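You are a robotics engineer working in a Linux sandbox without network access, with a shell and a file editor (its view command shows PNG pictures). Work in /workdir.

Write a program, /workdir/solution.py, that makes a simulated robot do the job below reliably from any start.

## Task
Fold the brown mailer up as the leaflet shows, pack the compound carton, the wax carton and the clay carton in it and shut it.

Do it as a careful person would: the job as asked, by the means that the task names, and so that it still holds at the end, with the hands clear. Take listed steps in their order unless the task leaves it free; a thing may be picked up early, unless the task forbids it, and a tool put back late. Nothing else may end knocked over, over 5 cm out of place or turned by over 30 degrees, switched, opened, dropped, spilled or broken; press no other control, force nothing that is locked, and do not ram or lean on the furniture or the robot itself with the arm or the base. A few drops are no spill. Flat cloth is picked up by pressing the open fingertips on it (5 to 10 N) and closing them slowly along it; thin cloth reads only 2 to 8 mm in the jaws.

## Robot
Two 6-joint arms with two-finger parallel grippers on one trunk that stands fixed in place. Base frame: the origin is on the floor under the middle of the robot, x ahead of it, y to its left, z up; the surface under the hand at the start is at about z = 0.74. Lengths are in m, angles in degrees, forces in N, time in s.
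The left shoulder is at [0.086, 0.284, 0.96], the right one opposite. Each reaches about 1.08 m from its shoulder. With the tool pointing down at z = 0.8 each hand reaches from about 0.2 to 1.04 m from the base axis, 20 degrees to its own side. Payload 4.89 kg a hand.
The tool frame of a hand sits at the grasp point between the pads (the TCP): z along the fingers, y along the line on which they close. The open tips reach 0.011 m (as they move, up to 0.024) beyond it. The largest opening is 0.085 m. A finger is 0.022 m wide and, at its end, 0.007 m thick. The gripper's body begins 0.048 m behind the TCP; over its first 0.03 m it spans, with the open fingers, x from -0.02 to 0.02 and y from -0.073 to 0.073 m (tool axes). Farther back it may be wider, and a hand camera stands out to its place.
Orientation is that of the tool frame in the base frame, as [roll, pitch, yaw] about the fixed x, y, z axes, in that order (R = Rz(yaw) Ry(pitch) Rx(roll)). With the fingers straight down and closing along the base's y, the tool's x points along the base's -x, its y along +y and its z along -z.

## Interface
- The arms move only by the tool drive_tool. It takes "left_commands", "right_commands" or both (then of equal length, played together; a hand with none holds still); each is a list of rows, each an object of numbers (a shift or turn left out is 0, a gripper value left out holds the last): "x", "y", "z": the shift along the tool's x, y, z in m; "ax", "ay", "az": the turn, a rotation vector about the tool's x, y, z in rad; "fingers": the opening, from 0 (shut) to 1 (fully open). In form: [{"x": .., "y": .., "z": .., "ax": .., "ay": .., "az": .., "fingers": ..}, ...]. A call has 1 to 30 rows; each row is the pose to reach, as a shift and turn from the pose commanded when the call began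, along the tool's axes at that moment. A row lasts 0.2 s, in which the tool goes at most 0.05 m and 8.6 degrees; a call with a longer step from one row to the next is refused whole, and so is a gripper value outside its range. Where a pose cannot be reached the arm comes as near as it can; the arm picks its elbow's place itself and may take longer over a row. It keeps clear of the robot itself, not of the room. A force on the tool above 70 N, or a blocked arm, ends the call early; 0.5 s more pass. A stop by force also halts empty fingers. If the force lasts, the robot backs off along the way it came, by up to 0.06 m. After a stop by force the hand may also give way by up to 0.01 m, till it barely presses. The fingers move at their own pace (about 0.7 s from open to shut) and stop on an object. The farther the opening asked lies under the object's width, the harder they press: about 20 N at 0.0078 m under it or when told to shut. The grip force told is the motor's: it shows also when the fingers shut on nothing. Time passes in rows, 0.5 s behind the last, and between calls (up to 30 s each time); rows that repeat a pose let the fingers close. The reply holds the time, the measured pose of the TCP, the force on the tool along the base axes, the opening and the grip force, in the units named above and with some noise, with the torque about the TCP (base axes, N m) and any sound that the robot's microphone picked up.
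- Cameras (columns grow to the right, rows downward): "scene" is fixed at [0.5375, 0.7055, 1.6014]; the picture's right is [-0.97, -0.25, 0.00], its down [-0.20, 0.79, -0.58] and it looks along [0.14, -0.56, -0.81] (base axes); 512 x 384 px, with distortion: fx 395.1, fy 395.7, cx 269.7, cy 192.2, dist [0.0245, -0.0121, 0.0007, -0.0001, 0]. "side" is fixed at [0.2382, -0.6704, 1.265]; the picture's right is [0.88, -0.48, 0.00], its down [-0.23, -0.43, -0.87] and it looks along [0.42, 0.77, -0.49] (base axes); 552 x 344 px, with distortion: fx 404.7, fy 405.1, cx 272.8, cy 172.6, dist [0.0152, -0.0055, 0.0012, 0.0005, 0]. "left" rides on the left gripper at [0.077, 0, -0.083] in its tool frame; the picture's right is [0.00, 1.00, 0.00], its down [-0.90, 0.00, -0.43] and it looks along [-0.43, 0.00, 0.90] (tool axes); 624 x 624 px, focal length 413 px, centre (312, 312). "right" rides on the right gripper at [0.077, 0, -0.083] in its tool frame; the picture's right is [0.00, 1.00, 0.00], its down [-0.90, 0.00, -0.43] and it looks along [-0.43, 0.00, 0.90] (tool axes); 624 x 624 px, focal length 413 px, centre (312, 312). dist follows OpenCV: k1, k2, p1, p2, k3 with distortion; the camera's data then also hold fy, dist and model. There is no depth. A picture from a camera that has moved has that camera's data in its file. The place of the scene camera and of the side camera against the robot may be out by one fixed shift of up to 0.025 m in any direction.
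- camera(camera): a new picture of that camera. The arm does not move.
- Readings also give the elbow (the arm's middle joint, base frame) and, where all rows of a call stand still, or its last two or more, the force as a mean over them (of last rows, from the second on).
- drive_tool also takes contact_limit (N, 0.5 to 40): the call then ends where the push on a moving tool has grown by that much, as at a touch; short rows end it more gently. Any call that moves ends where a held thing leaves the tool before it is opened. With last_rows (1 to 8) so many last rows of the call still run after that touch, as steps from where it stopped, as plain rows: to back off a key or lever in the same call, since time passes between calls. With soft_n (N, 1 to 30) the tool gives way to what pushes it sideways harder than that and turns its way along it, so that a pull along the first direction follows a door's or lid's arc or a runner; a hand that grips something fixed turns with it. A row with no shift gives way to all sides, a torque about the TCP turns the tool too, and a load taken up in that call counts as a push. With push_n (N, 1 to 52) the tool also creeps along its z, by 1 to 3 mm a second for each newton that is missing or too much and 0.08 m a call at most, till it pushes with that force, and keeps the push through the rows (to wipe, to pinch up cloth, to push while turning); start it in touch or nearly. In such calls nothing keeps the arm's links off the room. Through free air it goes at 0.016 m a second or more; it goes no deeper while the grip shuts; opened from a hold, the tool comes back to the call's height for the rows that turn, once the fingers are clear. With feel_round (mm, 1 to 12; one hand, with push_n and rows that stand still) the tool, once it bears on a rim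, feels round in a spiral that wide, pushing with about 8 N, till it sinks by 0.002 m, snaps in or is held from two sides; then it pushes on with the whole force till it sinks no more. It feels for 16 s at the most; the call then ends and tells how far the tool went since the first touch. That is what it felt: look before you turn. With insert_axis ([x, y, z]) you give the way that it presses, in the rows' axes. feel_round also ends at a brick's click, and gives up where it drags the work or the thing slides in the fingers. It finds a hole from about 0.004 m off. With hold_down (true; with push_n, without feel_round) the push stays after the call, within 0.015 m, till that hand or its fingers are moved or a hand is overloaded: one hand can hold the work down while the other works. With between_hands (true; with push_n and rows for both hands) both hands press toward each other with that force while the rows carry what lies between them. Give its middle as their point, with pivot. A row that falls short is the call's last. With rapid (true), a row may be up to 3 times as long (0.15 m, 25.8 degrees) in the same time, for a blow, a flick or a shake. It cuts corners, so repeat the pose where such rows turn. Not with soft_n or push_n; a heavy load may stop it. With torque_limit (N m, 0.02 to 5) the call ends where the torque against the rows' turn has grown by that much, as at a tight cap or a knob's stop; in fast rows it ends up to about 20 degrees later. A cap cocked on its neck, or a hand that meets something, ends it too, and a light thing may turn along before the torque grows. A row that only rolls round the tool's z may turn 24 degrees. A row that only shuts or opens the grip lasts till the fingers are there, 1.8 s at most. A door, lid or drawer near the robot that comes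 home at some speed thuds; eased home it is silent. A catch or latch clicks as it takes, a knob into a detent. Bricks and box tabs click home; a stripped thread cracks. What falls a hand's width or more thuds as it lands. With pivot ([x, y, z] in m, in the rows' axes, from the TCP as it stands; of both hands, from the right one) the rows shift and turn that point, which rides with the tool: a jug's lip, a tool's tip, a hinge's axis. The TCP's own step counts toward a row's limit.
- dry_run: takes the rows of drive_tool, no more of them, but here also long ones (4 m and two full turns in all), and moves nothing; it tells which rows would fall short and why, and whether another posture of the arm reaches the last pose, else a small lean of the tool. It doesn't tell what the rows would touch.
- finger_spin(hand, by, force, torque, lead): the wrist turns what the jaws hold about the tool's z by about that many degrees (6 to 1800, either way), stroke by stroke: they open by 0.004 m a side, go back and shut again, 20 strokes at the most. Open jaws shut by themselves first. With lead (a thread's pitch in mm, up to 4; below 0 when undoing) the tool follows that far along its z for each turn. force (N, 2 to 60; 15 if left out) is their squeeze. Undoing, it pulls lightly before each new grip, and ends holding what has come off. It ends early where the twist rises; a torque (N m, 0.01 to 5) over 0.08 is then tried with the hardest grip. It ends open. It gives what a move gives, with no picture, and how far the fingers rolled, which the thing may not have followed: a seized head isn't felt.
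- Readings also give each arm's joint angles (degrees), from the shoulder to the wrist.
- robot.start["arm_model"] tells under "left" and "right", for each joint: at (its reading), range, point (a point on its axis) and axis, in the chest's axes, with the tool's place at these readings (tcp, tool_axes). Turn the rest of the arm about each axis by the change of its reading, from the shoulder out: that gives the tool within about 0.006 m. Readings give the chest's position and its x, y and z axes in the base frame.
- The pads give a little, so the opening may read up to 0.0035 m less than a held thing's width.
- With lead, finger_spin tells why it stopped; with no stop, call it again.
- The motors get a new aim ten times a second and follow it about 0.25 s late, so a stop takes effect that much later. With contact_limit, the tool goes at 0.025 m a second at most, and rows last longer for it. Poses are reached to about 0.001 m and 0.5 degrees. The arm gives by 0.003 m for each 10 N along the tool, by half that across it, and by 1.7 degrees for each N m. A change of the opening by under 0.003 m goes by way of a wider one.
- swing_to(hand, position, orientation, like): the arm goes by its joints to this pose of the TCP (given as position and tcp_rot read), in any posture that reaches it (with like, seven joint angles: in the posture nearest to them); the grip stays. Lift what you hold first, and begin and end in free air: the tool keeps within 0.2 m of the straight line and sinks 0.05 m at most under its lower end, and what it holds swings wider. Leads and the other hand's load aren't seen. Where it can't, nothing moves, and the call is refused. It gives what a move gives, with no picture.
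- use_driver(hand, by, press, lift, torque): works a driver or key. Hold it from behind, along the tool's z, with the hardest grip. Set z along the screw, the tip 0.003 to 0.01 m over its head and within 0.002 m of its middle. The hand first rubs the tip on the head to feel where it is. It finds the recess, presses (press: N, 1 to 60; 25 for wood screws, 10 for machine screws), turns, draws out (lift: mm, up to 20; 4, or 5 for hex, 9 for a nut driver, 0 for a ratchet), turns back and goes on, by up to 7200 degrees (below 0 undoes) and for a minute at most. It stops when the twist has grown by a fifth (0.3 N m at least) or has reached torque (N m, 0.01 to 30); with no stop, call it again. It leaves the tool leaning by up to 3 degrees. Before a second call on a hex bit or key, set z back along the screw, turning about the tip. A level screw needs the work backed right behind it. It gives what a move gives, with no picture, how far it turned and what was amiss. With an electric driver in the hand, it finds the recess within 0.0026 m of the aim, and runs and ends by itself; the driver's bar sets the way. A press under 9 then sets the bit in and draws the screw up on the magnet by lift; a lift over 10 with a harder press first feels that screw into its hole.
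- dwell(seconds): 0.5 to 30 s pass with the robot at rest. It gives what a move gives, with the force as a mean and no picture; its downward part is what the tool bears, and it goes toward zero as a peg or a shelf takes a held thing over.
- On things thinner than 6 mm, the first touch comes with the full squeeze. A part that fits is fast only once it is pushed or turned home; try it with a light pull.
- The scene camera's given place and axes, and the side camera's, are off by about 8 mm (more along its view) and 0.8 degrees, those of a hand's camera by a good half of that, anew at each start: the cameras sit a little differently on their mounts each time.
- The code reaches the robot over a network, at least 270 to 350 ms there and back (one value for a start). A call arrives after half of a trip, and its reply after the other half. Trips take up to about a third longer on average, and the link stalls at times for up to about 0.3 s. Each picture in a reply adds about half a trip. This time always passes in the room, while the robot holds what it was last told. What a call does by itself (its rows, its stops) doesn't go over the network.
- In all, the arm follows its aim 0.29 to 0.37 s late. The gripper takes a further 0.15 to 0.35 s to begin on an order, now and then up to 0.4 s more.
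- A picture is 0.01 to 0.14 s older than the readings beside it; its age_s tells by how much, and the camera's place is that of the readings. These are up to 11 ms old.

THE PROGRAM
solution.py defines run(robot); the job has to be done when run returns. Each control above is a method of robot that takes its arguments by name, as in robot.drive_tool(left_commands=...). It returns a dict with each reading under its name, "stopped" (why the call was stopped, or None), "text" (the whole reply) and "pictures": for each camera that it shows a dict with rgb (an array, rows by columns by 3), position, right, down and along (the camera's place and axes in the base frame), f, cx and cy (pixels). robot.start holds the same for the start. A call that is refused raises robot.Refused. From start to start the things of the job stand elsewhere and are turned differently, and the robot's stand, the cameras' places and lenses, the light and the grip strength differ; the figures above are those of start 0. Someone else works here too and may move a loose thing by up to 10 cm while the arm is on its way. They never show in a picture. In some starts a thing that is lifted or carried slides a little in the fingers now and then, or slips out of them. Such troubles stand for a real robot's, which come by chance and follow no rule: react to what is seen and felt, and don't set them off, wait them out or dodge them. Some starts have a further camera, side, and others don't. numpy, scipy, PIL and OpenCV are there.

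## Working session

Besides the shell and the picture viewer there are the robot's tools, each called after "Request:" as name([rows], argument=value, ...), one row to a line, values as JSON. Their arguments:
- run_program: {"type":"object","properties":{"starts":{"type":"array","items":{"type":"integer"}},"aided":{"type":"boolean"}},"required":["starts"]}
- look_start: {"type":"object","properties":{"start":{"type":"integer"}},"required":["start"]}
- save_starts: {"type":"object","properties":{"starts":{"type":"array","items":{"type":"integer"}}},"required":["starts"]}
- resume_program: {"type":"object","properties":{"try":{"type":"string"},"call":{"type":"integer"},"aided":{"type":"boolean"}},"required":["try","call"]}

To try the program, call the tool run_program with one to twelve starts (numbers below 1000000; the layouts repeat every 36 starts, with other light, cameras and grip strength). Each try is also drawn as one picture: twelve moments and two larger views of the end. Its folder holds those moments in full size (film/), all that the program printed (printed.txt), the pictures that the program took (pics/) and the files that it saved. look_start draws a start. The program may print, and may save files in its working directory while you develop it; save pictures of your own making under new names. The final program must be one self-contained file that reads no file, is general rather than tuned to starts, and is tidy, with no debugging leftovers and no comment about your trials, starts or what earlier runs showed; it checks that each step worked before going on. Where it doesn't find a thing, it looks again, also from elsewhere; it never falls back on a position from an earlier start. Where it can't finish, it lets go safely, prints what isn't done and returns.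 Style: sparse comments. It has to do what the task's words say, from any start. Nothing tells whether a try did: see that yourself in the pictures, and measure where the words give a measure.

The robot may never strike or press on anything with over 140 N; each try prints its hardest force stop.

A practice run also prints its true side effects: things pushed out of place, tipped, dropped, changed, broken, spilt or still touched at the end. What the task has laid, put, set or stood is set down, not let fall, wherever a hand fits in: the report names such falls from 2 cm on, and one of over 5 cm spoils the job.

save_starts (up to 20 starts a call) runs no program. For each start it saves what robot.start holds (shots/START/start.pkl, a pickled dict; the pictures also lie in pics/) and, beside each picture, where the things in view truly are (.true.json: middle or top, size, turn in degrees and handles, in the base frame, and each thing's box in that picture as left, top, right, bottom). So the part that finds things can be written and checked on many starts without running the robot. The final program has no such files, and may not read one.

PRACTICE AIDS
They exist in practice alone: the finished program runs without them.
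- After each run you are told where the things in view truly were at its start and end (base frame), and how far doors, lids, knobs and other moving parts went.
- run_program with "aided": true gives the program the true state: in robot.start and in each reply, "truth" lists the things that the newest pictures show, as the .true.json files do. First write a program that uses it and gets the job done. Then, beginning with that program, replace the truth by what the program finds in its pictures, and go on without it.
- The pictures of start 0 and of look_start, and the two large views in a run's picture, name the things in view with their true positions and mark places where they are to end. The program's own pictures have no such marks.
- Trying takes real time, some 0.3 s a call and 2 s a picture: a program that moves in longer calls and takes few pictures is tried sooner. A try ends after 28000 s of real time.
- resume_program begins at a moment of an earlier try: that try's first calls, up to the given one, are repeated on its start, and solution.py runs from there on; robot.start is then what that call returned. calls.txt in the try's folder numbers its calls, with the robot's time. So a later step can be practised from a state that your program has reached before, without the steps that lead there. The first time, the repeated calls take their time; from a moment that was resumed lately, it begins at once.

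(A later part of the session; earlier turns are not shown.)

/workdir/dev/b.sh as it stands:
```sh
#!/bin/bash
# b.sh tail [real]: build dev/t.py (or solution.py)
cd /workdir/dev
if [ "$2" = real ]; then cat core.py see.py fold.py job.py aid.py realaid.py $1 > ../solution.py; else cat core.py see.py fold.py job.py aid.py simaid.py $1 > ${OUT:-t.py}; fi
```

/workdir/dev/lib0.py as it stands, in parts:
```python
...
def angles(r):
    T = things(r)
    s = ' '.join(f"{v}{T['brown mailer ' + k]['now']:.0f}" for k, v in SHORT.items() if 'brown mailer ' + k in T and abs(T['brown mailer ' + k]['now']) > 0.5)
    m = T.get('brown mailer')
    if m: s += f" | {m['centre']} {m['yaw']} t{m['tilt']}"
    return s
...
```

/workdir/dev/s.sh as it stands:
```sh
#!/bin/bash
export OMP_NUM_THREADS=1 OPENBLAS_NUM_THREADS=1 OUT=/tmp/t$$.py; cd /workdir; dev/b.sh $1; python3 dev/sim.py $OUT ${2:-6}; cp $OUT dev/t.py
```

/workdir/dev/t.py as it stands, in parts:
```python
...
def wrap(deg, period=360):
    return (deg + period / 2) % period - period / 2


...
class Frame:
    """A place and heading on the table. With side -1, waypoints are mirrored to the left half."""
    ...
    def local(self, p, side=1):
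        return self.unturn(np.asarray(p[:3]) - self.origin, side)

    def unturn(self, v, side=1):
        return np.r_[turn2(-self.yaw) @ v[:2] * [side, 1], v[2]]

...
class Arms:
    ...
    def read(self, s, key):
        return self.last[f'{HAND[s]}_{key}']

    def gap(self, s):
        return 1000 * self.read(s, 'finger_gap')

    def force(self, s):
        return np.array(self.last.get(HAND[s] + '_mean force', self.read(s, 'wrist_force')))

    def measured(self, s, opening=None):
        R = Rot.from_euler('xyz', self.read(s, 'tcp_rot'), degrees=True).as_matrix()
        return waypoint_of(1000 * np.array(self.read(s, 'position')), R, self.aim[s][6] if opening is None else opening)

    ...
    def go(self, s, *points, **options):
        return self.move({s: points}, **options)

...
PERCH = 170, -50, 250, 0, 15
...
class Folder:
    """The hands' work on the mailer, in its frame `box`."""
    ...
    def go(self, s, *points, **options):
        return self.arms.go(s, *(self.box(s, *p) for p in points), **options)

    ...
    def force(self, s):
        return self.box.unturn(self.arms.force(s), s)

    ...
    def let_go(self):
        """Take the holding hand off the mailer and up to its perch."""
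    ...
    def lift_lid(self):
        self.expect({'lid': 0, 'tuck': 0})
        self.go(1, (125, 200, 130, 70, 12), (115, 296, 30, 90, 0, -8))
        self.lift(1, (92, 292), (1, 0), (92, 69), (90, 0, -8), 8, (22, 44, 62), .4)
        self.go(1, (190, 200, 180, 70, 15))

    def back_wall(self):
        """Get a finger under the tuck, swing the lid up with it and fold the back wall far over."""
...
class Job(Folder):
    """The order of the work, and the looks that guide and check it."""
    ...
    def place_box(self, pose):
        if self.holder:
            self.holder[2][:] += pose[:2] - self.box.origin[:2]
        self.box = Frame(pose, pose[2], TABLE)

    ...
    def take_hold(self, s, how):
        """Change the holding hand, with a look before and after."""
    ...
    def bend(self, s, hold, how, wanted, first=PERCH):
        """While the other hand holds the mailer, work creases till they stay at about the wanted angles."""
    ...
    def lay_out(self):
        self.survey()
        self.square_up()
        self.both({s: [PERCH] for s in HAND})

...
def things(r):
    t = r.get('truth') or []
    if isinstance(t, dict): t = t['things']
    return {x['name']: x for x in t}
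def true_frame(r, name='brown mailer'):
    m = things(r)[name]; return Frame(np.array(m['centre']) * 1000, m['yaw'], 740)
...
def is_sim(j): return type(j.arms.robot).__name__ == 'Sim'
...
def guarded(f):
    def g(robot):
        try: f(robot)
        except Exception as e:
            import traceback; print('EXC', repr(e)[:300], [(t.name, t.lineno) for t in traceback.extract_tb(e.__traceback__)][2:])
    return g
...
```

Request:
run_program(starts=[114,123,111,128,117,124], aided=true)

```text
start 114: the program ran to its end; ended at 148 s after 76 calls; force stops 0; side effects: none; picture: runs/031_start114/film.png
truly, at the start (base frame, m): brown mailer middle [0.666, 0.009, 0.741], turned -92.0 degrees; compound carton middle [0.612, 0.414, 0.749], turned 87.0 degrees; brown mailer inside top [0.67, 0.009, 0.743], turned -92.0 degrees; wax carton middle [0.636, -0.318, 0.748], turned -4.0 degrees; clay carton middle [0.819, -0.309, 0.748], turned -60.0 degrees; brown mailer right inner wall middle [0.659, -0.218, 0.741], turned to 0.0 degrees (shut 90.0, open 0.0); brown mailer right wall top middle [0.66, -0.178, 0.741], turned to 0.0 degrees (shut 90.0, open 0.0); brown mailer left front ear middle [0.565, 0.148, 0.741], turned to -0.0 degrees (shut 90.0, open 0.0); brown mailer right outer wall middle [0.662, -0.137, 0.741], turned to 0.0 degrees (shut 90.0, open 0.0); brown mailer left outer wall middle [0.67, 0.155, 0.741], turned to 0.0 degrees (shut 90.0, open 0.0); brown mailer left wall top middle [0.671, 0.196, 0.741], turned to 0.0 degrees (shut 90.0, open 0.0); brown mailer front wall middle [0.56, 0.012, 0.741], turned to 0.0 degrees (shut 90.0, open 0.0); brown mailer right front ear middle [0.557, -0.124, 0.741], turned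 to -0.0 degrees (shut 90.0, open 0.0); brown mailer left inner wall middle [0.673, 0.236, 0.741], turned to 0.0 degrees (shut 90.0, open 0.0); brown mailer right back ear middle [0.767, -0.13, 0.741], turned to 0.0 degrees (shut 90.0, open 0.0); brown mailer left back ear middle [0.775, 0.142, 0.741], turned to 0.0 degrees (shut 90.0, open 0.0)
truly, at the end (base frame, m): brown mailer middle [0.625, 0.0, 0.741], turned -90.0 degrees; compound carton middle [0.613, 0.418, 0.749], turned 0.0 degrees; brown mailer inside top [0.629, 0.0, 0.743], turned -90.0 degrees; wax carton middle [0.636, -0.422, 0.748], turned 0.0 degrees; clay carton middle [0.819, -0.309, 0.748], turned -60.0 degrees; brown mailer right front ear middle [0.545, -0.135, 0.777], turned to -9.9 degrees (shut 90.0, open 0.0); brown mailer left front ear middle [0.546, 0.136, 0.777], turned to -9.9 degrees (shut 90.0, open 0.0); brown mailer right wall top middle [0.625, -0.187, 0.742], turned to 0.3 degrees (shut 90.0, open 0.0); brown mailer right outer wall middle [0.625, -0.146, 0.742], turned to 0.0 degrees (shut 90.0, open 0.0); brown mailer left wall top middle [0.626, 0.187, 0.742], turned to 0.1 degrees (shut 90.0, open 0.0); brown mailer left outer wall middle [0.626, 0.146, 0.742], turned to 0.0 degrees (shut 90.0, open 0.0); brown mailer right inner wall middle [0.624, -0.227, 0.742], turned to -0.0 degrees (shut 90.0, open 0.0); brown mailer left inner wall middle [0.626, 0.227, 0.742], turned to -0.0 degrees (shut 90.0, open 0.0); brown mailer front wall middle [0.551, 0.001, 0.778], turned to 81.5 degrees (shut 90.0, open 0.0); brown mailer right back ear middle [0.73, -0.137, 0.742], turned to 0.0 degrees (shut 90.0, open 0.0); brown mailer left back ear middle [0.731, 0.136, 0.742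], turned to 0.0 degrees (shut 90.0, open 0.0)
truly, parts that move: brown mailer right inner wall turns from 90 (shut) to 0 (open) degrees: 0 at the start, 0 to 0 on the way, -0 at the end; brown mailer right wall top turns from 90 (shut) to 0 (open) degrees: 0 at the start, 0 to 0.3 on the way, 0.3 at the end; brown mailer left front ear turns from 90 (shut) to 0 (open) degrees: -0 at the start, -27.5 to -0 on the way, -9.9 at the end; brown mailer right outer wall turns from 90 (shut) to 0 (open) degrees: 0 at the start, 0 to 0 on the way, 0 at the end; brown mailer left outer wall turns from 90 (shut) to 0 (open) degrees: 0 at the start, 0 to 0 on the way, 0 at the end; brown mailer left wall top turns from 90 (shut) to 0 (open) degrees: 0 at the start, 0 to 0.1 on the way, 0.1 at the end; brown mailer front wall turns from 90 (shut) to 0 (open) degrees: 0 at the start, 0 to 146.8 on the way, 81.5 at the end; brown mailer right front ear turns from 90 (shut) to 0 (open) degrees: -0 at the start, -27.5 to -0 on the way, -9.9 at the end
opening 85
EXC TypeError('Robot.__getattr__.<locals>.call() takes 0 positional arguments but 1 was given') [('bend', 1083), ('take_hold', 1067), ('look', 1058), ('counted', 1268), ('view', 910), ('picture', 183)]

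start 123: the program ran to its end; ended at 193 s after 98 calls; force stops 0; side effects: none; picture: runs/031_start123/film.png
truly, at the start (base frame, m): brown mailer middle [0.692, -0.012, 0.741], turned -68.0 degrees; compound carton middle [0.729, 0.348, 0.749], turned 178.0 degrees; brown mailer inside top [0.695, -0.01, 0.743], turned -68.0 degrees; wax carton middle [0.743, -0.354, 0.748], turned -9.0 degrees; clay carton middle [0.766, -0.479, 0.748], turned 136.0 degrees; brown mailer left inner wall middle [0.607, 0.199, 0.741], turned to 0.0 degrees (shut 90.0, open 0.0); brown mailer left wall top middle [0.622, 0.162, 0.741], turned to 0.0 degrees (shut 90.0, open 0.0); brown mailer left front ear middle [0.543, 0.076, 0.741], turned to -0.0 degrees (shut 90.0, open 0.0); brown mailer left outer wall middle [0.637, 0.124, 0.741], turned to 0.0 degrees (shut 90.0, open 0.0); brown mailer right front ear middle [0.645, -0.177, 0.741], turned to -0.0 degrees (shut 90.0, open 0.0); brown mailer left back ear middle [0.739, 0.154, 0.741], turned to 0.0 degrees (shut 90.0, open 0.0); brown mailer right inner wall middle [0.776, -0.223, 0.741], turned to 0.0 degrees (shut 90.0, open 0.0); brown mailer right wall top middle [0.761, -0.185, 0.741], turned to 0.0 degrees (shut 90.0, open 0.0); brown mailer front wall middle [0.593, -0.051, 0.741], turned to 0.0 degrees (shut 90.0, open 0.0); brown mailer right outer wall middle [0.746, -0.147, 0.741], turned to 0.0 degrees (shut 90.0, open 0.0); brown mailer back wall middle [0.791, 0.028, 0.741], turned to -0.0 degrees (shut 90.0, open 0.0)
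truly, at the end (base frame, m): brown mailer middle [0.647, 0.0, 0.741], turned -89.0 degrees; compound carton middle [0.729, 0.418, 0.749], turned -180.0 degrees; brown mailer inside top [0.651, 0.0, 0.743], turned -89.0 degrees; wax carton middle [0.852, -0.355, 0.748], turned 0.0 degrees; clay carton middle [0.766, -0.479, 0.748], turned 136.0 degrees; brown mailer right front ear middle [0.569, -0.137, 0.777], turned to -10.3 degrees (shut 90.0, open 0.0); brown mailer left front ear middle [0.566, 0.135, 0.777], turned to -10.3 degrees (shut 90.0, open 0.0); brown mailer left wall top middle [0.645, 0.187, 0.742], turned to 0.1 degrees (shut 90.0, open 0.0); brown mailer right wall top middle [0.649, -0.187, 0.742], turned to 0.1 degrees (shut 90.0, open 0.0); brown mailer left outer wall middle [0.646, 0.146, 0.742], turned to 0.0 degrees (shut 90.0, open 0.0); brown mailer right outer wall middle [0.649, -0.146, 0.742], turned to 0.0 degrees (shut 90.0, open 0.0); brown mailer left inner wall middle [0.645, 0.227, 0.742], turned to 0.0 degrees (shut 90.0, open 0.0); brown mailer right inner wall middle [0.649, -0.227, 0.742], turned to -0.0 degrees (shut 90.0, open 0.0); brown mailer front wall middle [0.573, -0.001, 0.778], turned to 81.8 degrees (shut 90.0, open 0.0); brown mailer left back ear middle [0.751, 0.137, 0.742], turned to 0.0 degrees (shut 90.0, open 0.0); brown mailer right back ear middle [0.754, -0.136, 0.742], turned to 0.0 degrees (shut 90.0, open 0.0)
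truly, parts that move: brown mailer left inner wall turns from 90 (shut) to 0 (open) degrees: 0 at the start, 0 to 0 on the way, 0 at the end; brown mailer left wall top turns from 90 (shut) to 0 (open) degrees: 0 at the start, 0 to 0.1 on the way, 0.1 at the end; brown mailer left front ear turns from 90 (shut) to 0 (open) degrees: -0 at the start, -27.9 to -0 on the way, -10.3 at the end; brown mailer left outer wall turns from 90 (shut) to 0 (open) degrees: 0 at the start, 0 to 0 on the way, 0 at the end; brown mailer right front ear turns from 90 (shut) to 0 (open) degrees: -0 at the start, -27.9 to 0.1 on the way, -10.3 at the end; brown mailer left back ear turns from 90 (shut) to 0 (open) degrees: 0 at the start, 0 to 0 on the way, 0 at the end; brown mailer right inner wall turns from 90 (shut) to 0 (open) degrees: 0 at the start, 0 to 0 on the way, -0 at the end; brown mailer right wall top turns from 90 (shut) to 0 (open) degrees: 0 at the start, 0 to 0.1 on the way, 0.1 at the end
opening 85
EXC TypeError('Robot.__getattr__.<locals>.call() takes 0 positional arguments but 1 was given') [('bend', 1083), ('take_hold', 1067), ('look', 1058), ('counted', 1268), ('view', 910), ('picture', 183)]

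start 111: the program ran to its end; ended at 171 s after 86 calls; force stops 0; side effects: none; picture: runs/031_start111/film.png
truly, at the start (base frame, m): brown mailer middle [0.632, -0.086, 0.741], turned -61.0 degrees; compound carton middle [0.603, 0.296, 0.749], turned -81.0 degrees; brown mailer inside top [0.636, -0.084, 0.743], turned -61.0 degrees; wax carton middle [0.625, -0.474, 0.748], turned -140.0 degrees; clay carton middle [0.527, -0.376, 0.748], turned 79.0 degrees; brown mailer left wall top middle [0.543, 0.078, 0.741], turned to 0.0 degrees (shut 90.0, open 0.0); brown mailer left outer wall middle [0.562, 0.042, 0.741], turned to 0.0 degrees (shut 90.0, open 0.0); brown mailer left inner wall middle [0.523, 0.114, 0.741], turned to 0.0 degrees (shut 90.0, open 0.0); brown mailer left back ear middle [0.659, 0.084, 0.741], turned to 0.0 degrees (shut 90.0, open 0.0); brown mailer left front ear middle [0.475, -0.017, 0.741], turned to -0.0 degrees (shut 90.0, open 0.0); brown mailer right front ear middle [0.605, -0.256, 0.741], turned to -0.0 degrees (shut 90.0, open 0.0); brown mailer back wall middle [0.726, -0.035, 0.741], turned to -0.0 degrees (shut 90.0, open 0.0); brown mailer left lid wing middle [0.758, 0.126, 0.741], turned to 0.0 degrees (shut 90.0, open 0.0); brown mailer front wall middle [0.539, -0.137, 0.741], turned to 0.0 degrees (shut 90.0, open 0.0); brown mailer right inner wall middle [0.741, -0.285, 0.741], turned to 0.0 degrees (shut 90.0, open 0.0); brown mailer right wall top middle [0.722, -0.25, 0.741], turned to 0.0 degrees (shut 90.0, open 0.0)
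truly, at the end (base frame, m): brown mailer middle [0.623, 0.0, 0.741], turned -89.0 degrees; compound carton middle [0.847, 0.295, 0.749], turned 0.0 degrees; brown mailer inside top [0.627, 0.0, 0.743], turned -89.0 degrees; wax carton middle [0.625, -0.474, 0.748], turned -140.0 degrees; clay carton middle [0.759, -0.418, 0.748], turned 1.0 degrees; brown mailer left front ear middle [0.542, 0.135, 0.777], turned to -10.4 degrees (shut 90.0, open 0.0); brown mailer right front ear middle [0.545, -0.137, 0.777], turned to -10.4 degrees (shut 90.0, open 0.0); brown mailer left wall top middle [0.621, 0.186, 0.742], turned to 0.1 degrees (shut 90.0, open 0.0); brown mailer right wall top middle [0.625, -0.187, 0.742], turned to 0.1 degrees (shut 90.0, open 0.0); brown mailer left outer wall middle [0.622, 0.146, 0.742], turned to 0.0 degrees (shut 90.0, open 0.0); brown mailer right outer wall middle [0.625, -0.146, 0.742], turned to 0.0 degrees (shut 90.0, open 0.0); brown mailer left inner wall middle [0.621, 0.227, 0.742], turned to 0.0 degrees (shut 90.0, open 0.0); brown mailer right inner wall middle [0.626, -0.228, 0.742], turned to -0.0 degrees (shut 90.0, open 0.0); brown mailer front wall middle [0.549, -0.001, 0.778], turned to 81.8 degrees (shut 90.0, open 0.0); brown mailer left back ear middle [0.727, 0.137, 0.742], turned to 0.0 degrees (shut 90.0, open 0.0); brown mailer right back ear middle [0.73, -0.136, 0.742], turned to 0.0 degrees (shut 90.0, open 0.0)
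truly, parts that move: brown mailer left wall top turns from 90 (shut) to 0 (open) degrees: 0 at the start, 0 to 0.1 on the way, 0.1 at the end; brown mailer left outer wall turns from 90 (shut) to 0 (open) degrees: 0 at the start, 0 to 0 on the way, 0 at the end; brown mailer left inner wall turns from 90 (shut) to 0 (open) degrees: 0 at the start, 0 to 0 on the way, 0 at the end; brown mailer left back ear turns from 90 (shut) to 0 (open) degrees: 0 at the start, 0 to 0 on the way, 0 at the end; brown mailer left front ear turns from 90 (shut) to 0 (open) degrees: -0 at the start, -27.9 to -0 on the way, -10.4 at the end; brown mailer right front ear turns from 90 (shut) to 0 (open) degrees: -0 at the start, -27.9 to -0 on the way, -10.4 at the end; brown mailer back wall turns from 90 (shut) to 0 (open) degrees: -0 at the start, -0 to 0.1 on the way, 0 at the end; brown mailer left lid wing turns from 90 (shut) to 0 (open) degrees: 0 at the start, 0 to 0 on the way, 0 at the end
opening 80
EXC TypeError('Robot.__getattr__.<locals>.call() takes 0 positional arguments but 1 was given') [('bend', 1083), ('take_hold', 1067), ('look', 1058), ('counted', 1268), ('view', 910), ('picture', 183)]

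start 128: the program ran to its end; ended at 228 s after 110 calls; force stops 0; side effects: none; picture: runs/031_start128/film.png
truly, at the start (base frame, m): brown mailer middle [0.684, -0.087, 0.741], turned -47.0 degrees; compound carton middle [0.673, 0.332, 0.749], turned 150.0 degrees; brown mailer inside top [0.687, -0.084, 0.743], turned -47.0 degrees; wax carton middle [0.599, -0.481, 0.748], turned -11.0 degrees; clay carton middle [0.536, -0.303, 0.748], turned -175.0 degrees; brown mailer front wall middle [0.607, -0.159, 0.741], turned to 0.0 degrees (shut 90.0, open 0.0); brown mailer right front ear middle [0.701, -0.258, 0.741], turned to -0.0 degrees (shut 90.0, open 0.0); brown mailer left back ear middle [0.668, 0.085, 0.741], turned to 0.0 degrees (shut 90.0, open 0.0); brown mailer left inner wall middle [0.529, 0.079, 0.741], turned to 0.0 degrees (shut 90.0, open 0.0); brown mailer left wall top middle [0.557, 0.05, 0.741], turned to 0.0 degrees (shut 90.0, open 0.0); brown mailer left lid wing middle [0.753, 0.15, 0.741], turned to 0.0 degrees (shut 90.0, open 0.0); brown mailer left outer wall middle [0.584, 0.02, 0.741], turned to 0.0 degrees (shut 90.0, open 0.0); brown mailer left front ear middle [0.514, -0.059, 0.741], turned to -0.0 degrees (shut 90.0, open 0.0); brown mailer back wall middle [0.762, -0.014, 0.741], turned to -0.0 degrees (shut 90.0, open 0.0); brown mailer right outer wall middle [0.784, -0.193, 0.741], turned to 0.0 degrees (shut 90.0, open 0.0); brown mailer lid middle [0.839, 0.058, 0.741], turned to 0.0 degrees (shut 90.0, open 0.0)
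truly, at the end (base frame, m): brown mailer middle [0.624, -0.004, 0.741], turned -88.0 degrees; compound carton middle [0.679, 0.419, 0.749], turned 180.0 degrees; brown mailer inside top [0.628, -0.004, 0.743], turned -88.0 degrees; wax carton middle [0.599, -0.481, 0.748], turned -11.0 degrees; clay carton middle [0.728, -0.418, 0.748], turned -180.0 degrees; brown mailer left front ear middle [0.54, 0.129, 0.777], turned to -10.5 degrees (shut 90.0, open 0.0); brown mailer right front ear middle [0.548, -0.142, 0.777], turned to -10.5 degrees (shut 90.0, open 0.0); brown mailer left wall top middle [0.618, 0.183, 0.742], turned to 0.2 degrees (shut 90.0, open 0.0); brown mailer right wall top middle [0.63, -0.191, 0.742], turned to 0.0 degrees (shut 90.0, open 0.0); brown mailer left outer wall middle [0.619, 0.142, 0.742], turned to 0.0 degrees (shut 90.0, open 0.0); brown mailer right outer wall middle [0.628, -0.15, 0.742], turned to 0.0 degrees (shut 90.0, open 0.0); brown mailer left inner wall middle [0.616, 0.223, 0.742], turned to -0.0 degrees (shut 90.0, open 0.0); brown mailer right inner wall middle [0.631, -0.231, 0.742], turned to -0.0 degrees (shut 90.0, open 0.0); brown mailer front wall middle [0.549, -0.006, 0.778], turned to 81.9 degrees (shut 90.0, open 0.0); brown mailer left back ear middle [0.724, 0.136, 0.742], turned to 0.0 degrees (shut 90.0, open 0.0); brown mailer right back ear middle [0.733, -0.137, 0.742], turned to 0.1 degrees (shut 90.0, open 0.0)
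truly, parts that move: brown mailer front wall turns from 90 (shut) to 0 (open) degrees: 0 at the start, 0 to 147.5 on the way, 81.9 at the end; brown mailer right front ear turns from 90 (shut) to 0 (open) degrees: -0 at the start, -28 to -0 on the way, -10.5 at the end; brown mailer left back ear turns from 90 (shut) to 0 (open) degrees: 0 at the start, 0 to 0 on the way, 0 at the end; brown mailer left inner wall turns from 90 (shut) to 0 (open) degrees: 0 at the start, 0 to 0 on the way, -0 at the end; brown mailer left wall top turns from 90 (shut) to 0 (open) degrees: 0 at the start, 0 to 0.3 on the way, 0.2 at the end; brown mailer left lid wing turns from 90 (shut) to 0 (open) degrees: 0 at the start, 0 to 0.1 on the way, 0.1 at the end; brown mailer left outer wall turns from 90 (shut) to 0 (open) degrees: 0 at the start, 0 to 0 on the way, 0 at the end; brown mailer left front ear turns from 90 (shut) to 0 (open) degrees: -0 at the start, -28 to -0 on the way, -10.5 at the end
opening 80
EXC TypeError('Robot.__getattr__.<locals>.call() takes 0 positional arguments but 1 was given') [('bend', 1083), ('take_hold', 1067), ('look', 1058), ('counted', 1268), ('view', 910), ('picture', 183)]

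start 117: the program ran to its end; ended at 223 s after 106 calls; force stops 0; side effects: none; picture: runs/031_start117/film.png
truly, at the start (base frame, m): brown mailer middle [0.687, -0.185, 0.741], turned -47.0 degrees; compound carton middle [0.579, 0.353, 0.749], turned 23.0 degrees; brown mailer inside top [0.69, -0.182, 0.743], turned -47.0 degrees; wax carton middle [0.57, -0.406, 0.748], turned 45.0 degrees; clay carton middle [0.643, -0.519, 0.748], turned 159.0 degrees; brown mailer left inner wall middle [0.533, -0.018, 0.741], turned to 0.0 degrees (shut 90.0, open 0.0); brown mailer left wall top middle [0.561, -0.047, 0.741], turned to 0.0 degrees (shut 90.0, open 0.0); brown mailer left back ear middle [0.672, -0.013, 0.741], turned to 0.0 degrees (shut 90.0, open 0.0); brown mailer left outer wall middle [0.588, -0.077, 0.741], turned to 0.0 degrees (shut 90.0, open 0.0); brown mailer left lid wing middle [0.759, 0.051, 0.741], turned to 0.0 degrees (shut 90.0, open 0.0); brown mailer right front ear middle [0.702, -0.357, 0.741], turned to -0.0 degrees (shut 90.0, open 0.0); brown mailer left front ear middle [0.517, -0.156, 0.741], turned to -0.0 degrees (shut 90.0, open 0.0); brown mailer front wall middle [0.609, -0.257, 0.741], turned to 0.0 degrees (shut 90.0, open 0.0); brown mailer back wall middle [0.766, -0.113, 0.741], turned to -0.0 degrees (shut 90.0, open 0.0); brown mailer right outer wall middle [0.786, -0.293, 0.741], turned to 0.0 degrees (shut 90.0, open 0.0); brown mailer right wall top middle [0.813, -0.323, 0.741], turned to 0.0 degrees (shut 90.0, open 0.0)
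truly, at the end (base frame, m): brown mailer middle [0.629, -0.004, 0.741], turned -89.0 degrees; compound carton middle [0.854, 0.354, 0.749], turned 0.0 degrees; brown mailer inside top [0.633, -0.004, 0.743], turned -89.0 degrees; wax carton middle [0.899, -0.463, 0.748], turned -1.0 degrees; clay carton middle [0.643, -0.519, 0.748], turned 159.0 degrees; brown mailer right front ear middle [0.553, -0.141, 0.777], turned to -10.9 degrees (shut 90.0, open 0.0); brown mailer left front ear middle [0.546, 0.13, 0.777], turned to -10.9 degrees (shut 90.0, open 0.0); brown mailer right wall top middle [0.633, -0.191, 0.742], turned to 0.1 degrees (shut 90.0, open 0.0); brown mailer left wall top middle [0.625, 0.183, 0.742], turned to 0.7 degrees (shut 90.0, open 0.0); brown mailer right outer wall middle [0.633, -0.15, 0.742], turned to 0.0 degrees (shut 90.0, open 0.0); brown mailer left outer wall middle [0.626, 0.142, 0.742], turned to 0.0 degrees (shut 90.0, open 0.0); brown mailer right inner wall middle [0.634, -0.231, 0.742], turned to -0.0 degrees (shut 90.0, open 0.0); brown mailer left inner wall middle [0.624, 0.223, 0.742], turned to -0.1 degrees (shut 90.0, open 0.0); brown mailer front wall middle [0.555, -0.006, 0.778], turned to 82.3 degrees (shut 90.0, open 0.0); brown mailer right back ear middle [0.737, -0.138, 0.742], turned to 0.1 degrees (shut 90.0, open 0.0); brown mailer left back ear middle [0.731, 0.135, 0.742], turned to 0.1 degrees (shut 90.0, open 0.0)
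truly, parts that move: brown mailer left inner wall turns from 90 (shut) to 0 (open) degrees: 0 at the start, -0.1 to 0 on the way, -0.1 at the end; brown mailer left wall top turns from 90 (shut) to 0 (open) degrees: 0 at the start, 0 to 0.8 on the way, 0.7 at the end; brown mailer left back ear turns from 90 (shut) to 0 (open) degrees: 0 at the start, -0.1 to 0.1 on the way, 0.1 at the end; brown mailer left outer wall turns from 90 (shut) to 0 (open) degrees: 0 at the start, 0 to 0 on the way, 0 at the end; brown mailer left lid wing turns from 90 (shut) to 0 (open) degrees: 0 at the start, 0 to 0.1 on the way, 0.1 at the end; brown mailer right front ear turns from 90 (shut) to 0 (open) degrees: -0 at the start, -29 to 0.1 on the way, -10.9 at the end; brown mailer left front ear turns from 90 (shut) to 0 (open) degrees: -0 at the start, -29 to -0 on the way, -10.9 at the end; brown mailer front wall turns from 90 (shut) to 0 (open) degrees: 0 at the start, 0 to 147.8 on the way, 82.3 at the end
opening 72
EXC TypeError('Robot.__getattr__.<locals>.call() takes 0 positional arguments but 1 was given') [('bend', 1083), ('take_hold', 1067), ('look', 1058), ('counted', 1268), ('view', 910), ('picture', 183)]

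start 124: the program ran to its end; ended at 205 s after 108 calls; force stops 0; side effects: none; picture: runs/031_start124/film.png
truly, at the start (base frame, m): brown mailer middle [0.635, -0.001, 0.741], turned -68.0 degrees; compound carton middle [0.604, 0.421, 0.749], turned -133.0 degrees; brown mailer inside top [0.639, 0.0, 0.743], turned -68.0 degrees; wax carton middle [0.53, -0.264, 0.748], turned -55.0 degrees; clay carton middle [0.594, -0.362, 0.748], turned -13.0 degrees; brown mailer left back ear middle [0.682, 0.165, 0.741], turned to 0.0 degrees (shut 90.0, open 0.0); brown mailer left inner wall middle [0.55, 0.209, 0.741], turned to 0.0 degrees (shut 90.0, open 0.0); brown mailer left wall top middle [0.565, 0.172, 0.741], turned to 0.0 degrees (shut 90.0, open 0.0); brown mailer left outer wall middle [0.58, 0.134, 0.741], turned to 0.0 degrees (shut 90.0, open 0.0); brown mailer left lid wing middle [0.785, 0.195, 0.741], turned to 0.0 degrees (shut 90.0, open 0.0); brown mailer right front ear middle [0.589, -0.167, 0.741], turned to -0.0 degrees (shut 90.0, open 0.0); brown mailer right inner wall middle [0.72, -0.212, 0.741], turned to 0.0 degrees (shut 90.0, open 0.0); brown mailer left front ear middle [0.486, 0.086, 0.741], turned to -0.0 degrees (shut 90.0, open 0.0); brown mailer back wall middle [0.734, 0.039, 0.741], turned to -0.0 degrees (shut 90.0, open 0.0); brown mailer right wall top middle [0.705, -0.175, 0.741], turned to 0.0 degrees (shut 90.0, open 0.0); brown mailer right outer wall middle [0.69, -0.137, 0.741], turned to 0.0 degrees (shut 90.0, open 0.0)
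truly, at the end (base frame, m): brown mailer middle [0.627, -0.002, 0.741], turned -88.0 degrees; compound carton middle [0.602, 0.422, 0.749], turned 180.0 degrees; brown mailer inside top [0.631, -0.002, 0.743], turned -88.0 degrees; wax carton middle [0.575, -0.47, 0.748], turned 0.0 degrees; clay carton middle [0.707, -0.417, 0.748], turned 0.0 degrees; brown mailer left front ear middle [0.542, 0.13, 0.777], turned to -12.7 degrees (shut 90.0, open 0.0); brown mailer right front ear middle [0.552, -0.141, 0.777], turned to -12.7 degrees (shut 90.0, open 0.0); brown mailer left wall top middle [0.621, 0.184, 0.742], turned to 0.1 degrees (shut 90.0, open 0.0); brown mailer right wall top middle [0.634, -0.189, 0.742], turned to 0.2 degrees (shut 90.0, open 0.0); brown mailer left outer wall middle [0.622, 0.143, 0.742], turned to 0.0 degrees (shut 90.0, open 0.0); brown mailer right outer wall middle [0.633, -0.148, 0.742], turned to 0.0 degrees (shut 90.0, open 0.0); brown mailer left inner wall middle [0.619, 0.225, 0.742], turned to 0.0 degrees (shut 90.0, open 0.0); brown mailer right inner wall middle [0.636, -0.229, 0.742], turned to 0.0 degrees (shut 90.0, open 0.0); brown mailer front wall middle [0.554, -0.005, 0.778], turned to 82.5 degrees (shut 90.0, open 0.0); brown mailer left back ear middle [0.728, 0.138, 0.742], turned to 0.0 degrees (shut 90.0, open 0.0); brown mailer right back ear middle [0.737, -0.135, 0.742], turned to 0.0 degrees (shut 90.0, open 0.0)
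truly, parts that move: brown mailer left back ear turns from 90 (shut) to 0 (open) degrees: 0 at the start, 0 to 0 on the way, 0 at the end; brown mailer left inner wall turns from 90 (shut) to 0 (open) degrees: 0 at the start, 0 to 0 on the way, 0 at the end; brown mailer left wall top turns from 90 (shut) to 0 (open) degrees: 0 at the start, 0 to 0.2 on the way, 0.1 at the end; brown mailer left outer wall turns from 90 (shut) to 0 (open) degrees: 0 at the start, 0 to 0 on the way, 0 at the end; brown mailer left lid wing turns from 90 (shut) to 0 (open) degrees: 0 at the start, 0 to 0 on the way, 0 at the end; brown mailer right front ear turns from 90 (shut) to 0 (open) degrees: -0 at the start, -32.5 to -0 on the way, -12.7 at the end; brown mailer right inner wall turns from 90 (shut) to 0 (open) degrees: 0 at the start, 0 to 0.1 on the way, 0 at the end; brown mailer left front ear turns from 90 (shut) to 0 (open) degrees: -0 at the start, -32.5 to -0 on the way, -12.7 at the end
opening 72
EXC TypeError('Robot.__getattr__.<locals>.call() takes 0 positional arguments but 1 was given') [('bend', 1083), ('take_hold', 1067), ('look', 1058), ('counted', 1268), ('view', 910), ('picture', 183)]
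```

```bash
cd /workdir; cat > dev/dh.py <<'EOF'
OPEN = {(666, 9): 85, (692, -12): 85}
def run(robot):
    j = Job(robot); g = j.arms
    if is_sim(j):
        j.lay_out(); j.bend(1, j.hold_far, j.front_wall, {'front': 82}); j.let_go()
    else:
        j.box = true_frame(robot.start); j.angles['front'] = 82
    B = Frame(j.box.origin, j.box.yaw, 740)
    drive = g.robot.drive_tool
    def show(r, tag):
        g.last = r; m = things(r).get('brown mailer'); w = g.measured(-1)
        print(f"> {r['time_s']:.0f} {tag} L{B.local(w)} att{w[3:6]} aim{B.local(g.aim[-1])} f{B.unturn(g.force(-1))} g{g.gap(-1):.1f} ff{g.read(-1, 'finger_force'):.0f} Rf{B.unturn(g.force(1))[0]:.0f} " + (f"{B.local(np.array(m['centre']) * 1000)[:2].round()} {wrap(m['yaw'] - B.yaw):.0f}" if m else '') + (f" {r.get('text', '')[:400]}" if np.linalg.norm(w[:3] - g.aim[-1][:3]) > 25 and 'L' in tag else ''))
        return r
    class R:
        start = robot.start
        def camera(s, **k): return robot.camera(**k)
        def drive_tool(s, **k): return show(drive(**k), 'L' * ('left_commands' in k) + 'R' * ('right_commands' in k))
    g.robot = R()
    def look(s, *a):
        j.go(s, PERCH, wait=2); j.place_box(true_frame(g.last).pose)
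    j.look = look
    Folder.log = lambda *a, **k: 0
    j.take_hold(-1, j.hold_wide)
    j.lift_lid(); look(1)
    j.back_wall()
run = guarded(run)
EOF
MU_CARD=0.4 EDGE=0.5 dev/s.sh dh.py 6 2>&1 | grep -E "^>|EXC|robot" | cut -c1-200 | head -30; dev/b.sh dh.py real
```

```text
EXC KeyError('left_finger_force') [('take_hold', 1067), ('look', 1298), ('go', 506), ('go', 180), ('move', 159), ('drive_tool', 1295), ('show', 1290), ('read', 97)]
robot 111s, real 14s, calls 75, fmax 45
```

```bash
cd /workdir; sed -i "s/g.read(-1, 'finger_force'):.0f/r.get('left_finger_force', 0):.0f/" dev/dh.py; MU_CARD=0.4 EDGE=0.5 dev/s.sh dh.py 6 2>&1 | grep -E "^>|EXC|robot" | cut -c1-200 | head -30; dev/b.sh dh.py real; tail -3 runs/031_start114/calls.txt
```

```text
> 111 R L[-170.1  -49.9  250. ] att[ 0. -0. 15.] aim[-170.  -50.  250.] f[0. 0. 0.] g0.0 ff0 Rf0 [0. 0.] 0
> 113 L L[-10.  -8.  40.] att[  0. -15.   0.] aim[-10.  -8.  40.] f[0. 0. 0.] g85.4 ff0 Rf0 [0. 0.] 0
> 114 L L[-10.   -8.   11.9] att[  0. -15.   0.] aim[-10.  -8.  12.] f[-0.2  0.3  0.1] g85.4 ff0 Rf-0 [0. 0.] 0
> 115 L L[-9.9 -8.   5.8] att[  0.  -14.9   0. ] aim[-10.  -8. -10.] f[-0.1  0.2  0.2] g85.4 ff0 Rf0 [0. 0.] 0
> 118 L L[-9.5 -7.6  4.5] att[  0.1 -14.2  -0. ] aim[-13.4 -12.9   5.8] f[ 1.3  1.7 50. ] g87.3 ff0 Rf0 [0. 0.] 0
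> 118 R L[-9.6 -7.7  4.5] att[  0.1 -14.2  -0. ] aim[-9.5 -7.6  4.5] f[ 1.1  1.4 50. ] g87.3 ff0 Rf0 [0. 0.] 0
> 121 R L[-9.7 -7.9  4.5] att[  0.  -14.2   0. ] aim[-9.5 -7.6  4.5] f[ 0.6  1.2 50.5] g87.3 ff0 Rf0 [0. 0.] 0
> 122 R L[-9.8 -7.9  4.5] att[  0.  -14.2   0. ] aim[-9.5 -7.6  4.5] f[ 0.5  0.6 50. ] g87.3 ff0 Rf0 [0. 0.] 0
> 124 R L[-9.8 -8.   4.5] att[  0.  -14.2   0. ] aim[-9.5 -7.6  4.5] f[ 0.7  0.3 49.8] g87.3 ff0 Rf-0 [0. 0.] 0
> 125 R L[-9.8 -8.   4.5] att[  0.  -14.2   0. ] aim[-9.8 -8.   4.5] f[ 0.3  0.3 50. ] g87.3 ff0 Rf0 [0. 0.] 0
> 126 R L[-10.2  -8.1   4.5] att[  0.2 -14.2  -0. ] aim[-9.8 -8.   4.5] f[-0.8  0.1 50. ] g87.3 ff0 Rf6 [0. 0.] 1
> 128 R L[-10.6  -8.1   4.5] att[  0.3 -14.2  -0.1] aim[-9.8 -8.   4.5] f[-1.9 -0.  50. ] g87.3 ff0 Rf6 [-1.  0.] 1
> 130 R L[-10.8  -8.1   4.5] att[  0.3 -14.2  -0.1] aim[-9.8 -8.   4.5] f[-2.5  0.  50. ] g87.3 ff0 Rf7 [-2.  0.] 2
> 132 R L[-10.8  -8.1   4.5] att[  0.2 -14.2  -0. ] aim[-9.8 -8.   4.5] f[-2.8  0.1 50. ] g87.3 ff0 Rf7 [-2.  0.] 2
> 133 R L[-10.6  -8.1   4.5] att[  0.1 -14.2  -0. ] aim[-9.8 -8.   4.5] f[-2.1  0.  50. ] g87.3 ff0 Rf0 [-2.  0.] 2
> 135 R L[-10.4  -8.1   4.5] att[  0.  -14.2   0. ] aim[-9.8 -8.   4.5] f[-1.4  0.1 50.1] g87.3 ff0 Rf0 [-2.  0.] 2
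> 137 R L[-10.2  -8.1   4.5] att[  0.  -14.2   0. ] aim[-9.8 -8.   4.5] f[-0.8  0.  50. ] g87.3 ff0 Rf0 [-2.  0.] 2
> 144 R L[-10.2  -8.    4.5] att[  0.1 -14.2  -0. ] aim[-9.8 -8.   4.5] f[-0.7  0.3 50. ] g87.3 ff0 Rf0 [-2.  0.] 2
> 146 R L[-10.1  -8.1   4.5] att[  0.  -14.2   0. ] aim[-9.8 -8.   4.5] f[-0.5  0.1 50.3] g87.3 ff0 Rf0 [-2.  0.] 2
> 147 L L[-9.9 -8.5 25.4] att[  0.  -14.9   0. ] aim[-6.3 -3.1 42. ] f[0. 0. 0.] g85.4 ff0 Rf0 [-2.  0.] 2
> 148 L L[-42.   -9.5 124.9] att[  2.  -15.5  14.5] aim[-42.   -9.5 125. ] f[-0.1  0.2  0. ] g70.3 ff0 Rf0 [-2.  0.] 2
> 152 L L[-227.2   -8.    39.9] att[-88.   -0.6  18. ] aim[-227.2   -8.    40. ] f[0. 0. 0.] g70.3 ff0 Rf0 [-2.  0.] 2
> 153 L L[-227.1   -8.    12. ] att[-88.   -0.6  18. ] aim[-227.2   -8.    12. ] f[-0.  -0.1 -0. ] g70.3 ff0 Rf0 [-2.  0.] 2
> 154 L L[-227.    -7.8    6.4] att[-88.   -0.6  18. ] aim[-227.2   -8.   -10. ] f[-0.2  0.   0.4] g70.4 ff0 Rf0 [-2.  0.] 2
> 156 L L[-226.9   -7.5    4. ] att[-88.   -0.6  17.5] aim[-228.8  -13.     6.4] f[ 1.2  1.4 44.8] g75.1 ff0 Rf0 [-2.  0.] 2
> 160 R L[-227.3   -7.9    3.8] att[-88.   -0.6  17.5] aim[-226.9   -7.5    4. ] f[ 0.4  0.3 45.1] g75.7 ff0 Rf0 [-2.  0.] 2
> 162 R L[-227.3   -7.9    3.8] att[-88.   -0.6  17.5] aim[-226.9   -7.5    4. ] f[-0.1  0.  45. ] g75.7 ff0 Rf0 [-2.  0.] 2
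> 164 R L[-227.4   -8.     3.8] att[-88.   -0.6  17.5] aim[-226.9   -7.5    4. ] f[-0.1 -0.1 45. ] g75.7 ff0 Rf0 [-2. -1.] 2
> 166 R L[-227.4   -8.     3.8] att[-88.   -0.6  17.5] aim[-226.9   -7.5    4. ] f[-0.2 -0.2 45. ] g75.7 ff0 Rf1 [-2. -2.] 2
> 171 R L[-227.4   -7.9    3.8] att[-88.   -0.6  17.5] aim[-226.9   -7.5    4. ] f[ 0.3  0.2 45. ] g75.7 ff0 Rf0 [-2. -2.] 2
74 143.2 s drive_tool
75 145.3 s drive_tool
76 147.6 s drive_tool
```

Request:
resume_program(try="031_start114", call=76, aided=true)

```text
start 114: the program ran to its end; ended at 199 s after 20 calls; force stops 0; side effects: parcel flap is still touched; picture: runs/032_start114/film.png
truly, at the start (base frame, m): brown mailer middle [0.666, 0.009, 0.741], turned -92.0 degrees; compound carton middle [0.612, 0.414, 0.749], turned 87.0 degrees; brown mailer inside top [0.67, 0.009, 0.743], turned -92.0 degrees; wax carton middle [0.636, -0.318, 0.748], turned -4.0 degrees; clay carton middle [0.819, -0.309, 0.748], turned -60.0 degrees; brown mailer right inner wall middle [0.659, -0.218, 0.741], turned to 0.0 degrees (shut 90.0, open 0.0); brown mailer right wall top middle [0.66, -0.178, 0.741], turned to 0.0 degrees (shut 90.0, open 0.0); brown mailer left front ear middle [0.565, 0.148, 0.741], turned to -0.0 degrees (shut 90.0, open 0.0); brown mailer right outer wall middle [0.662, -0.137, 0.741], turned to 0.0 degrees (shut 90.0, open 0.0); brown mailer left outer wall middle [0.67, 0.155, 0.741], turned to 0.0 degrees (shut 90.0, open 0.0); brown mailer left wall top middle [0.671, 0.196, 0.741], turned to 0.0 degrees (shut 90.0, open 0.0); brown mailer front wall middle [0.56, 0.012, 0.741], turned to 0.0 degrees (shut 90.0, open 0.0); brown mailer right front ear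 middle [0.557, -0.124, 0.741], turned to -0.0 degrees (shut 90.0, open 0.0); brown mailer left inner wall middle [0.673, 0.236, 0.741], turned to 0.0 degrees (shut 90.0, open 0.0); brown mailer right back ear middle [0.767, -0.13, 0.741], turned to 0.0 degrees (shut 90.0, open 0.0); brown mailer left back ear middle [0.775, 0.142, 0.741], turned to 0.0 degrees (shut 90.0, open 0.0)
truly, at the end (base frame, m): brown mailer middle [0.626, 0.002, 0.741], turned -89.0 degrees; compound carton middle [0.613, 0.418, 0.749], turned 0.0 degrees; brown mailer inside top [0.63, 0.002, 0.743], turned -89.0 degrees; wax carton middle [0.636, -0.422, 0.748], turned 0.0 degrees; clay carton middle [0.819, -0.309, 0.748], turned -60.0 degrees; brown mailer front wall middle [0.551, 0.0, 0.778], turned to 81.4 degrees (shut 90.0, open 0.0); brown mailer tuck flap middle [0.894, 0.006, 0.882], turned to 1.4 degrees (shut 90.0, open 0.0); brown mailer right lid wing middle [0.814, -0.121, 0.823], turned to 0.0 degrees (shut 90.0, open 0.0); brown mailer back wall middle [0.726, 0.003, 0.763], turned to 34.6 degrees (shut 90.0, open 0.0); brown mailer lid middle [0.812, 0.004, 0.823], turned to 0.4 degrees (shut 90.0, open 0.0); brown mailer left outer wall middle [0.624, 0.148, 0.742], turned to 0.0 degrees (shut 90.0, open 0.0); brown mailer left front ear middle [0.544, 0.136, 0.777], turned to -9.8 degrees (shut 90.0, open 0.0); brown mailer right outer wall middle [0.628, -0.144, 0.742], turned to 0.0 degrees (shut 90.0, open 0.0); brown mailer right front ear middle [0.548, -0.136, 0.777], turned to -9.8 degrees (shut 90.0, open 0.0); brown mailer left back ear middle [0.722, 0.139, 0.762], turned to 0.0 degrees (shut 90.0, open 0.0); brown mailer right back ear middle [0.727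, -0.133, 0.762], turned to 0.0 degrees (shut 90.0, open 0.0)
truly, parts that move: brown mailer right inner wall turns from 90 (shut) to 0 (open) degrees: 0 at the start, 0 to 0 on the way, -0 at the end; brown mailer right wall top turns from 90 (shut) to 0 (open) degrees: 0 at the start, 0 to 0.3 on the way, 0.2 at the end; brown mailer left front ear turns from 90 (shut) to 0 (open) degrees: -0 at the start, -27.5 to -0 on the way, -9.8 at the end; brown mailer right outer wall turns from 90 (shut) to 0 (open) degrees: 0 at the start, 0 to 0 on the way, 0 at the end; brown mailer left outer wall turns from 90 (shut) to 0 (open) degrees: 0 at the start, 0 to 0 on the way, 0 at the end; brown mailer left wall top turns from 90 (shut) to 0 (open) degrees: 0 at the start, 0 to 0.1 on the way, 0.1 at the end; brown mailer front wall turns from 90 (shut) to 0 (open) degrees: 0 at the start, 0 to 146.8 on the way, 81.4 at the end; brown mailer right front ear turns from 90 (shut) to 0 (open) degrees: -0 at the start, -27.5 to -0 on the way, -9.8 at the end
ff0 Rf-0 [0. 0.] 0
> 156 L L[-9.7 -9.4  6.4] att[  0.1 -15.   -0. ] aim[-10.  -8. -10.] f[-0.1 -0.1 -0.3] g85.3 ff0 Rf1 [0. 0.] 0
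> 158 L L[-9.7 -9.2  5.7] att[  0.1 -15.9   0.2] aim[-13.3 -14.2   6.4] f[ 2.3  3.6 49.2] g85.8 ff2 Rf0 [0. 0.] 0
> 161 R L[-9.7 -9.2  5.7] att[  0.1 -15.9   0.2] aim[-9.7 -9.2  5.7] f[ 1.7  4.2 49.4] g85.8 ff2 Rf-0 [0. 0.] 0
> 164 R L[-9.8 -9.3  5.7] att[  0.1 -15.9   0.2] aim[-9.7 -9.2  5.7] f[ 2.4  4.6 48. ] g85.8 ff1 Rf-0 [0. 0.] 0
> 166 R L[-9.8 -9.3  5.7] att[  0.1 -15.9   0.2] aim[-9.7 -9.2  5.7] f[ 0.6  4.  49.8] g85.8 ff1 Rf-0 [0. 0.] 0
> 168 R L[-9.8 -9.3  5.6] att[  0.1 -15.9   0.2] aim[-9.7 -9.2  5.7] f[ 2.1  4.9 49.5] g85.8 ff2 Rf1 [0. 0.] 0
> 170 R L[-9.8 -9.3  5.6] att[  0.1 -15.9   0.2] aim[-9.8 -9.3  5.6] f[ 2.2  3.4 49.6] g85.8 ff1 Rf0 [0. 0.] 0
> 172 R L[-10.2  -9.5   5.6] att[  0.4 -15.9   0.1] aim[-9.8 -9.3  5.6] f[ 0.7  3.8 49.6] g85.8 ff2 Rf6 [-1.  0.] 0
> 175 R L[-10.6  -9.4   5.7] att[  0.7 -15.9   0. ] aim[-9.8 -9.3  5.6] f[-0.7  3.5 49.7] g85.8 ff2 Rf6 [-1.  0.] 0
> 177 R L[-10.8  -9.4   5.7] att[  0.8 -15.8  -0. ] aim[-9.8 -9.3  5.6] f[-0.8  3.1 49.7] g85.8 ff1 Rf8 [-1.  0.] 0
> 180 R L[-10.8  -9.4   5.7] att[  0.8 -15.8  -0. ] aim[-9.8 -9.3  5.6] f[-1.5  2.5 49.9] g85.8 ff2 Rf8 [-1.  0.] 1
> 181 R L[-10.9  -9.4   5.7] att[  0.8 -15.8  -0. ] aim[-9.8 -9.3  5.6] f[ 0.6  2.1 50.2] g85.8 ff1 Rf-1 [-1.  0.] 1
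> 183 R L[-10.9  -9.5   5.7] att[  0.8 -15.8  -0. ] aim[-9.8 -9.3  5.6] f[-2.8  1.6 50.6] g85.8 ff1 Rf0 [-1.  0.] 1
> 186 R L[-10.9  -9.5   5.7] att[  0.8 -15.8  -0. ] aim[-9.8 -9.3  5.6] f[-1.   2.6 49.8] g85.8 ff2 Rf-0 [-1.  0.] 1
> 193 R L[-11.2  -9.1   5.6] att[  1.1 -15.9  -0.1] aim[-9.8 -9.3  5.6] f[-1.1  4.4 49.3] g85.8 ff2 Rf-1 [-2.  1.] 1
> 196 R L[-11.2  -9.1   5.6] att[  1.1 -15.9  -0. ] aim[-9.8 -9.3  5.6] f[-1.7  3.5 50.1] g85.8 ff2 Rf0 [-2.  1.] 1
> 198 L L[-8.6 -8.1 17.4] att[  0.1 -15.   -0.1] aim[-6.2 -4.5 43.1] f[ 0.1 -0.3  0.4] g85.0 ff0 Rf0 [-2.  1.] 1 time_s: 198.4
left_position: [0.6143, 0.0086, 0.7672]
left_tcp_rot: [179.9, 15.0, -179.9]
left_wrist_force: [0.3, 0.1, -0.3]
left_mean force: [-0.29, -0.09, 0.36]
left_ft_torque: [0.0, -0.02, -0.02]
left_finger_gap: 0.085
left_finger_force: 0.1
left_joint angles: [27.9, 41.1, 0.0, 99.2, 153.7, 97.0, 27.1]
left_elbow: [0.3041, 0.2834, 1.2791]
right_position: [0.9038, -0.0876, 0.8658]
right_tcp_rot:
EXC Failed('an arm fell short') [('back_wall', 664), ('release', 546), ('ease', 541), ('go', 180), ('logged_move', 1299), ('move', 164)]
```

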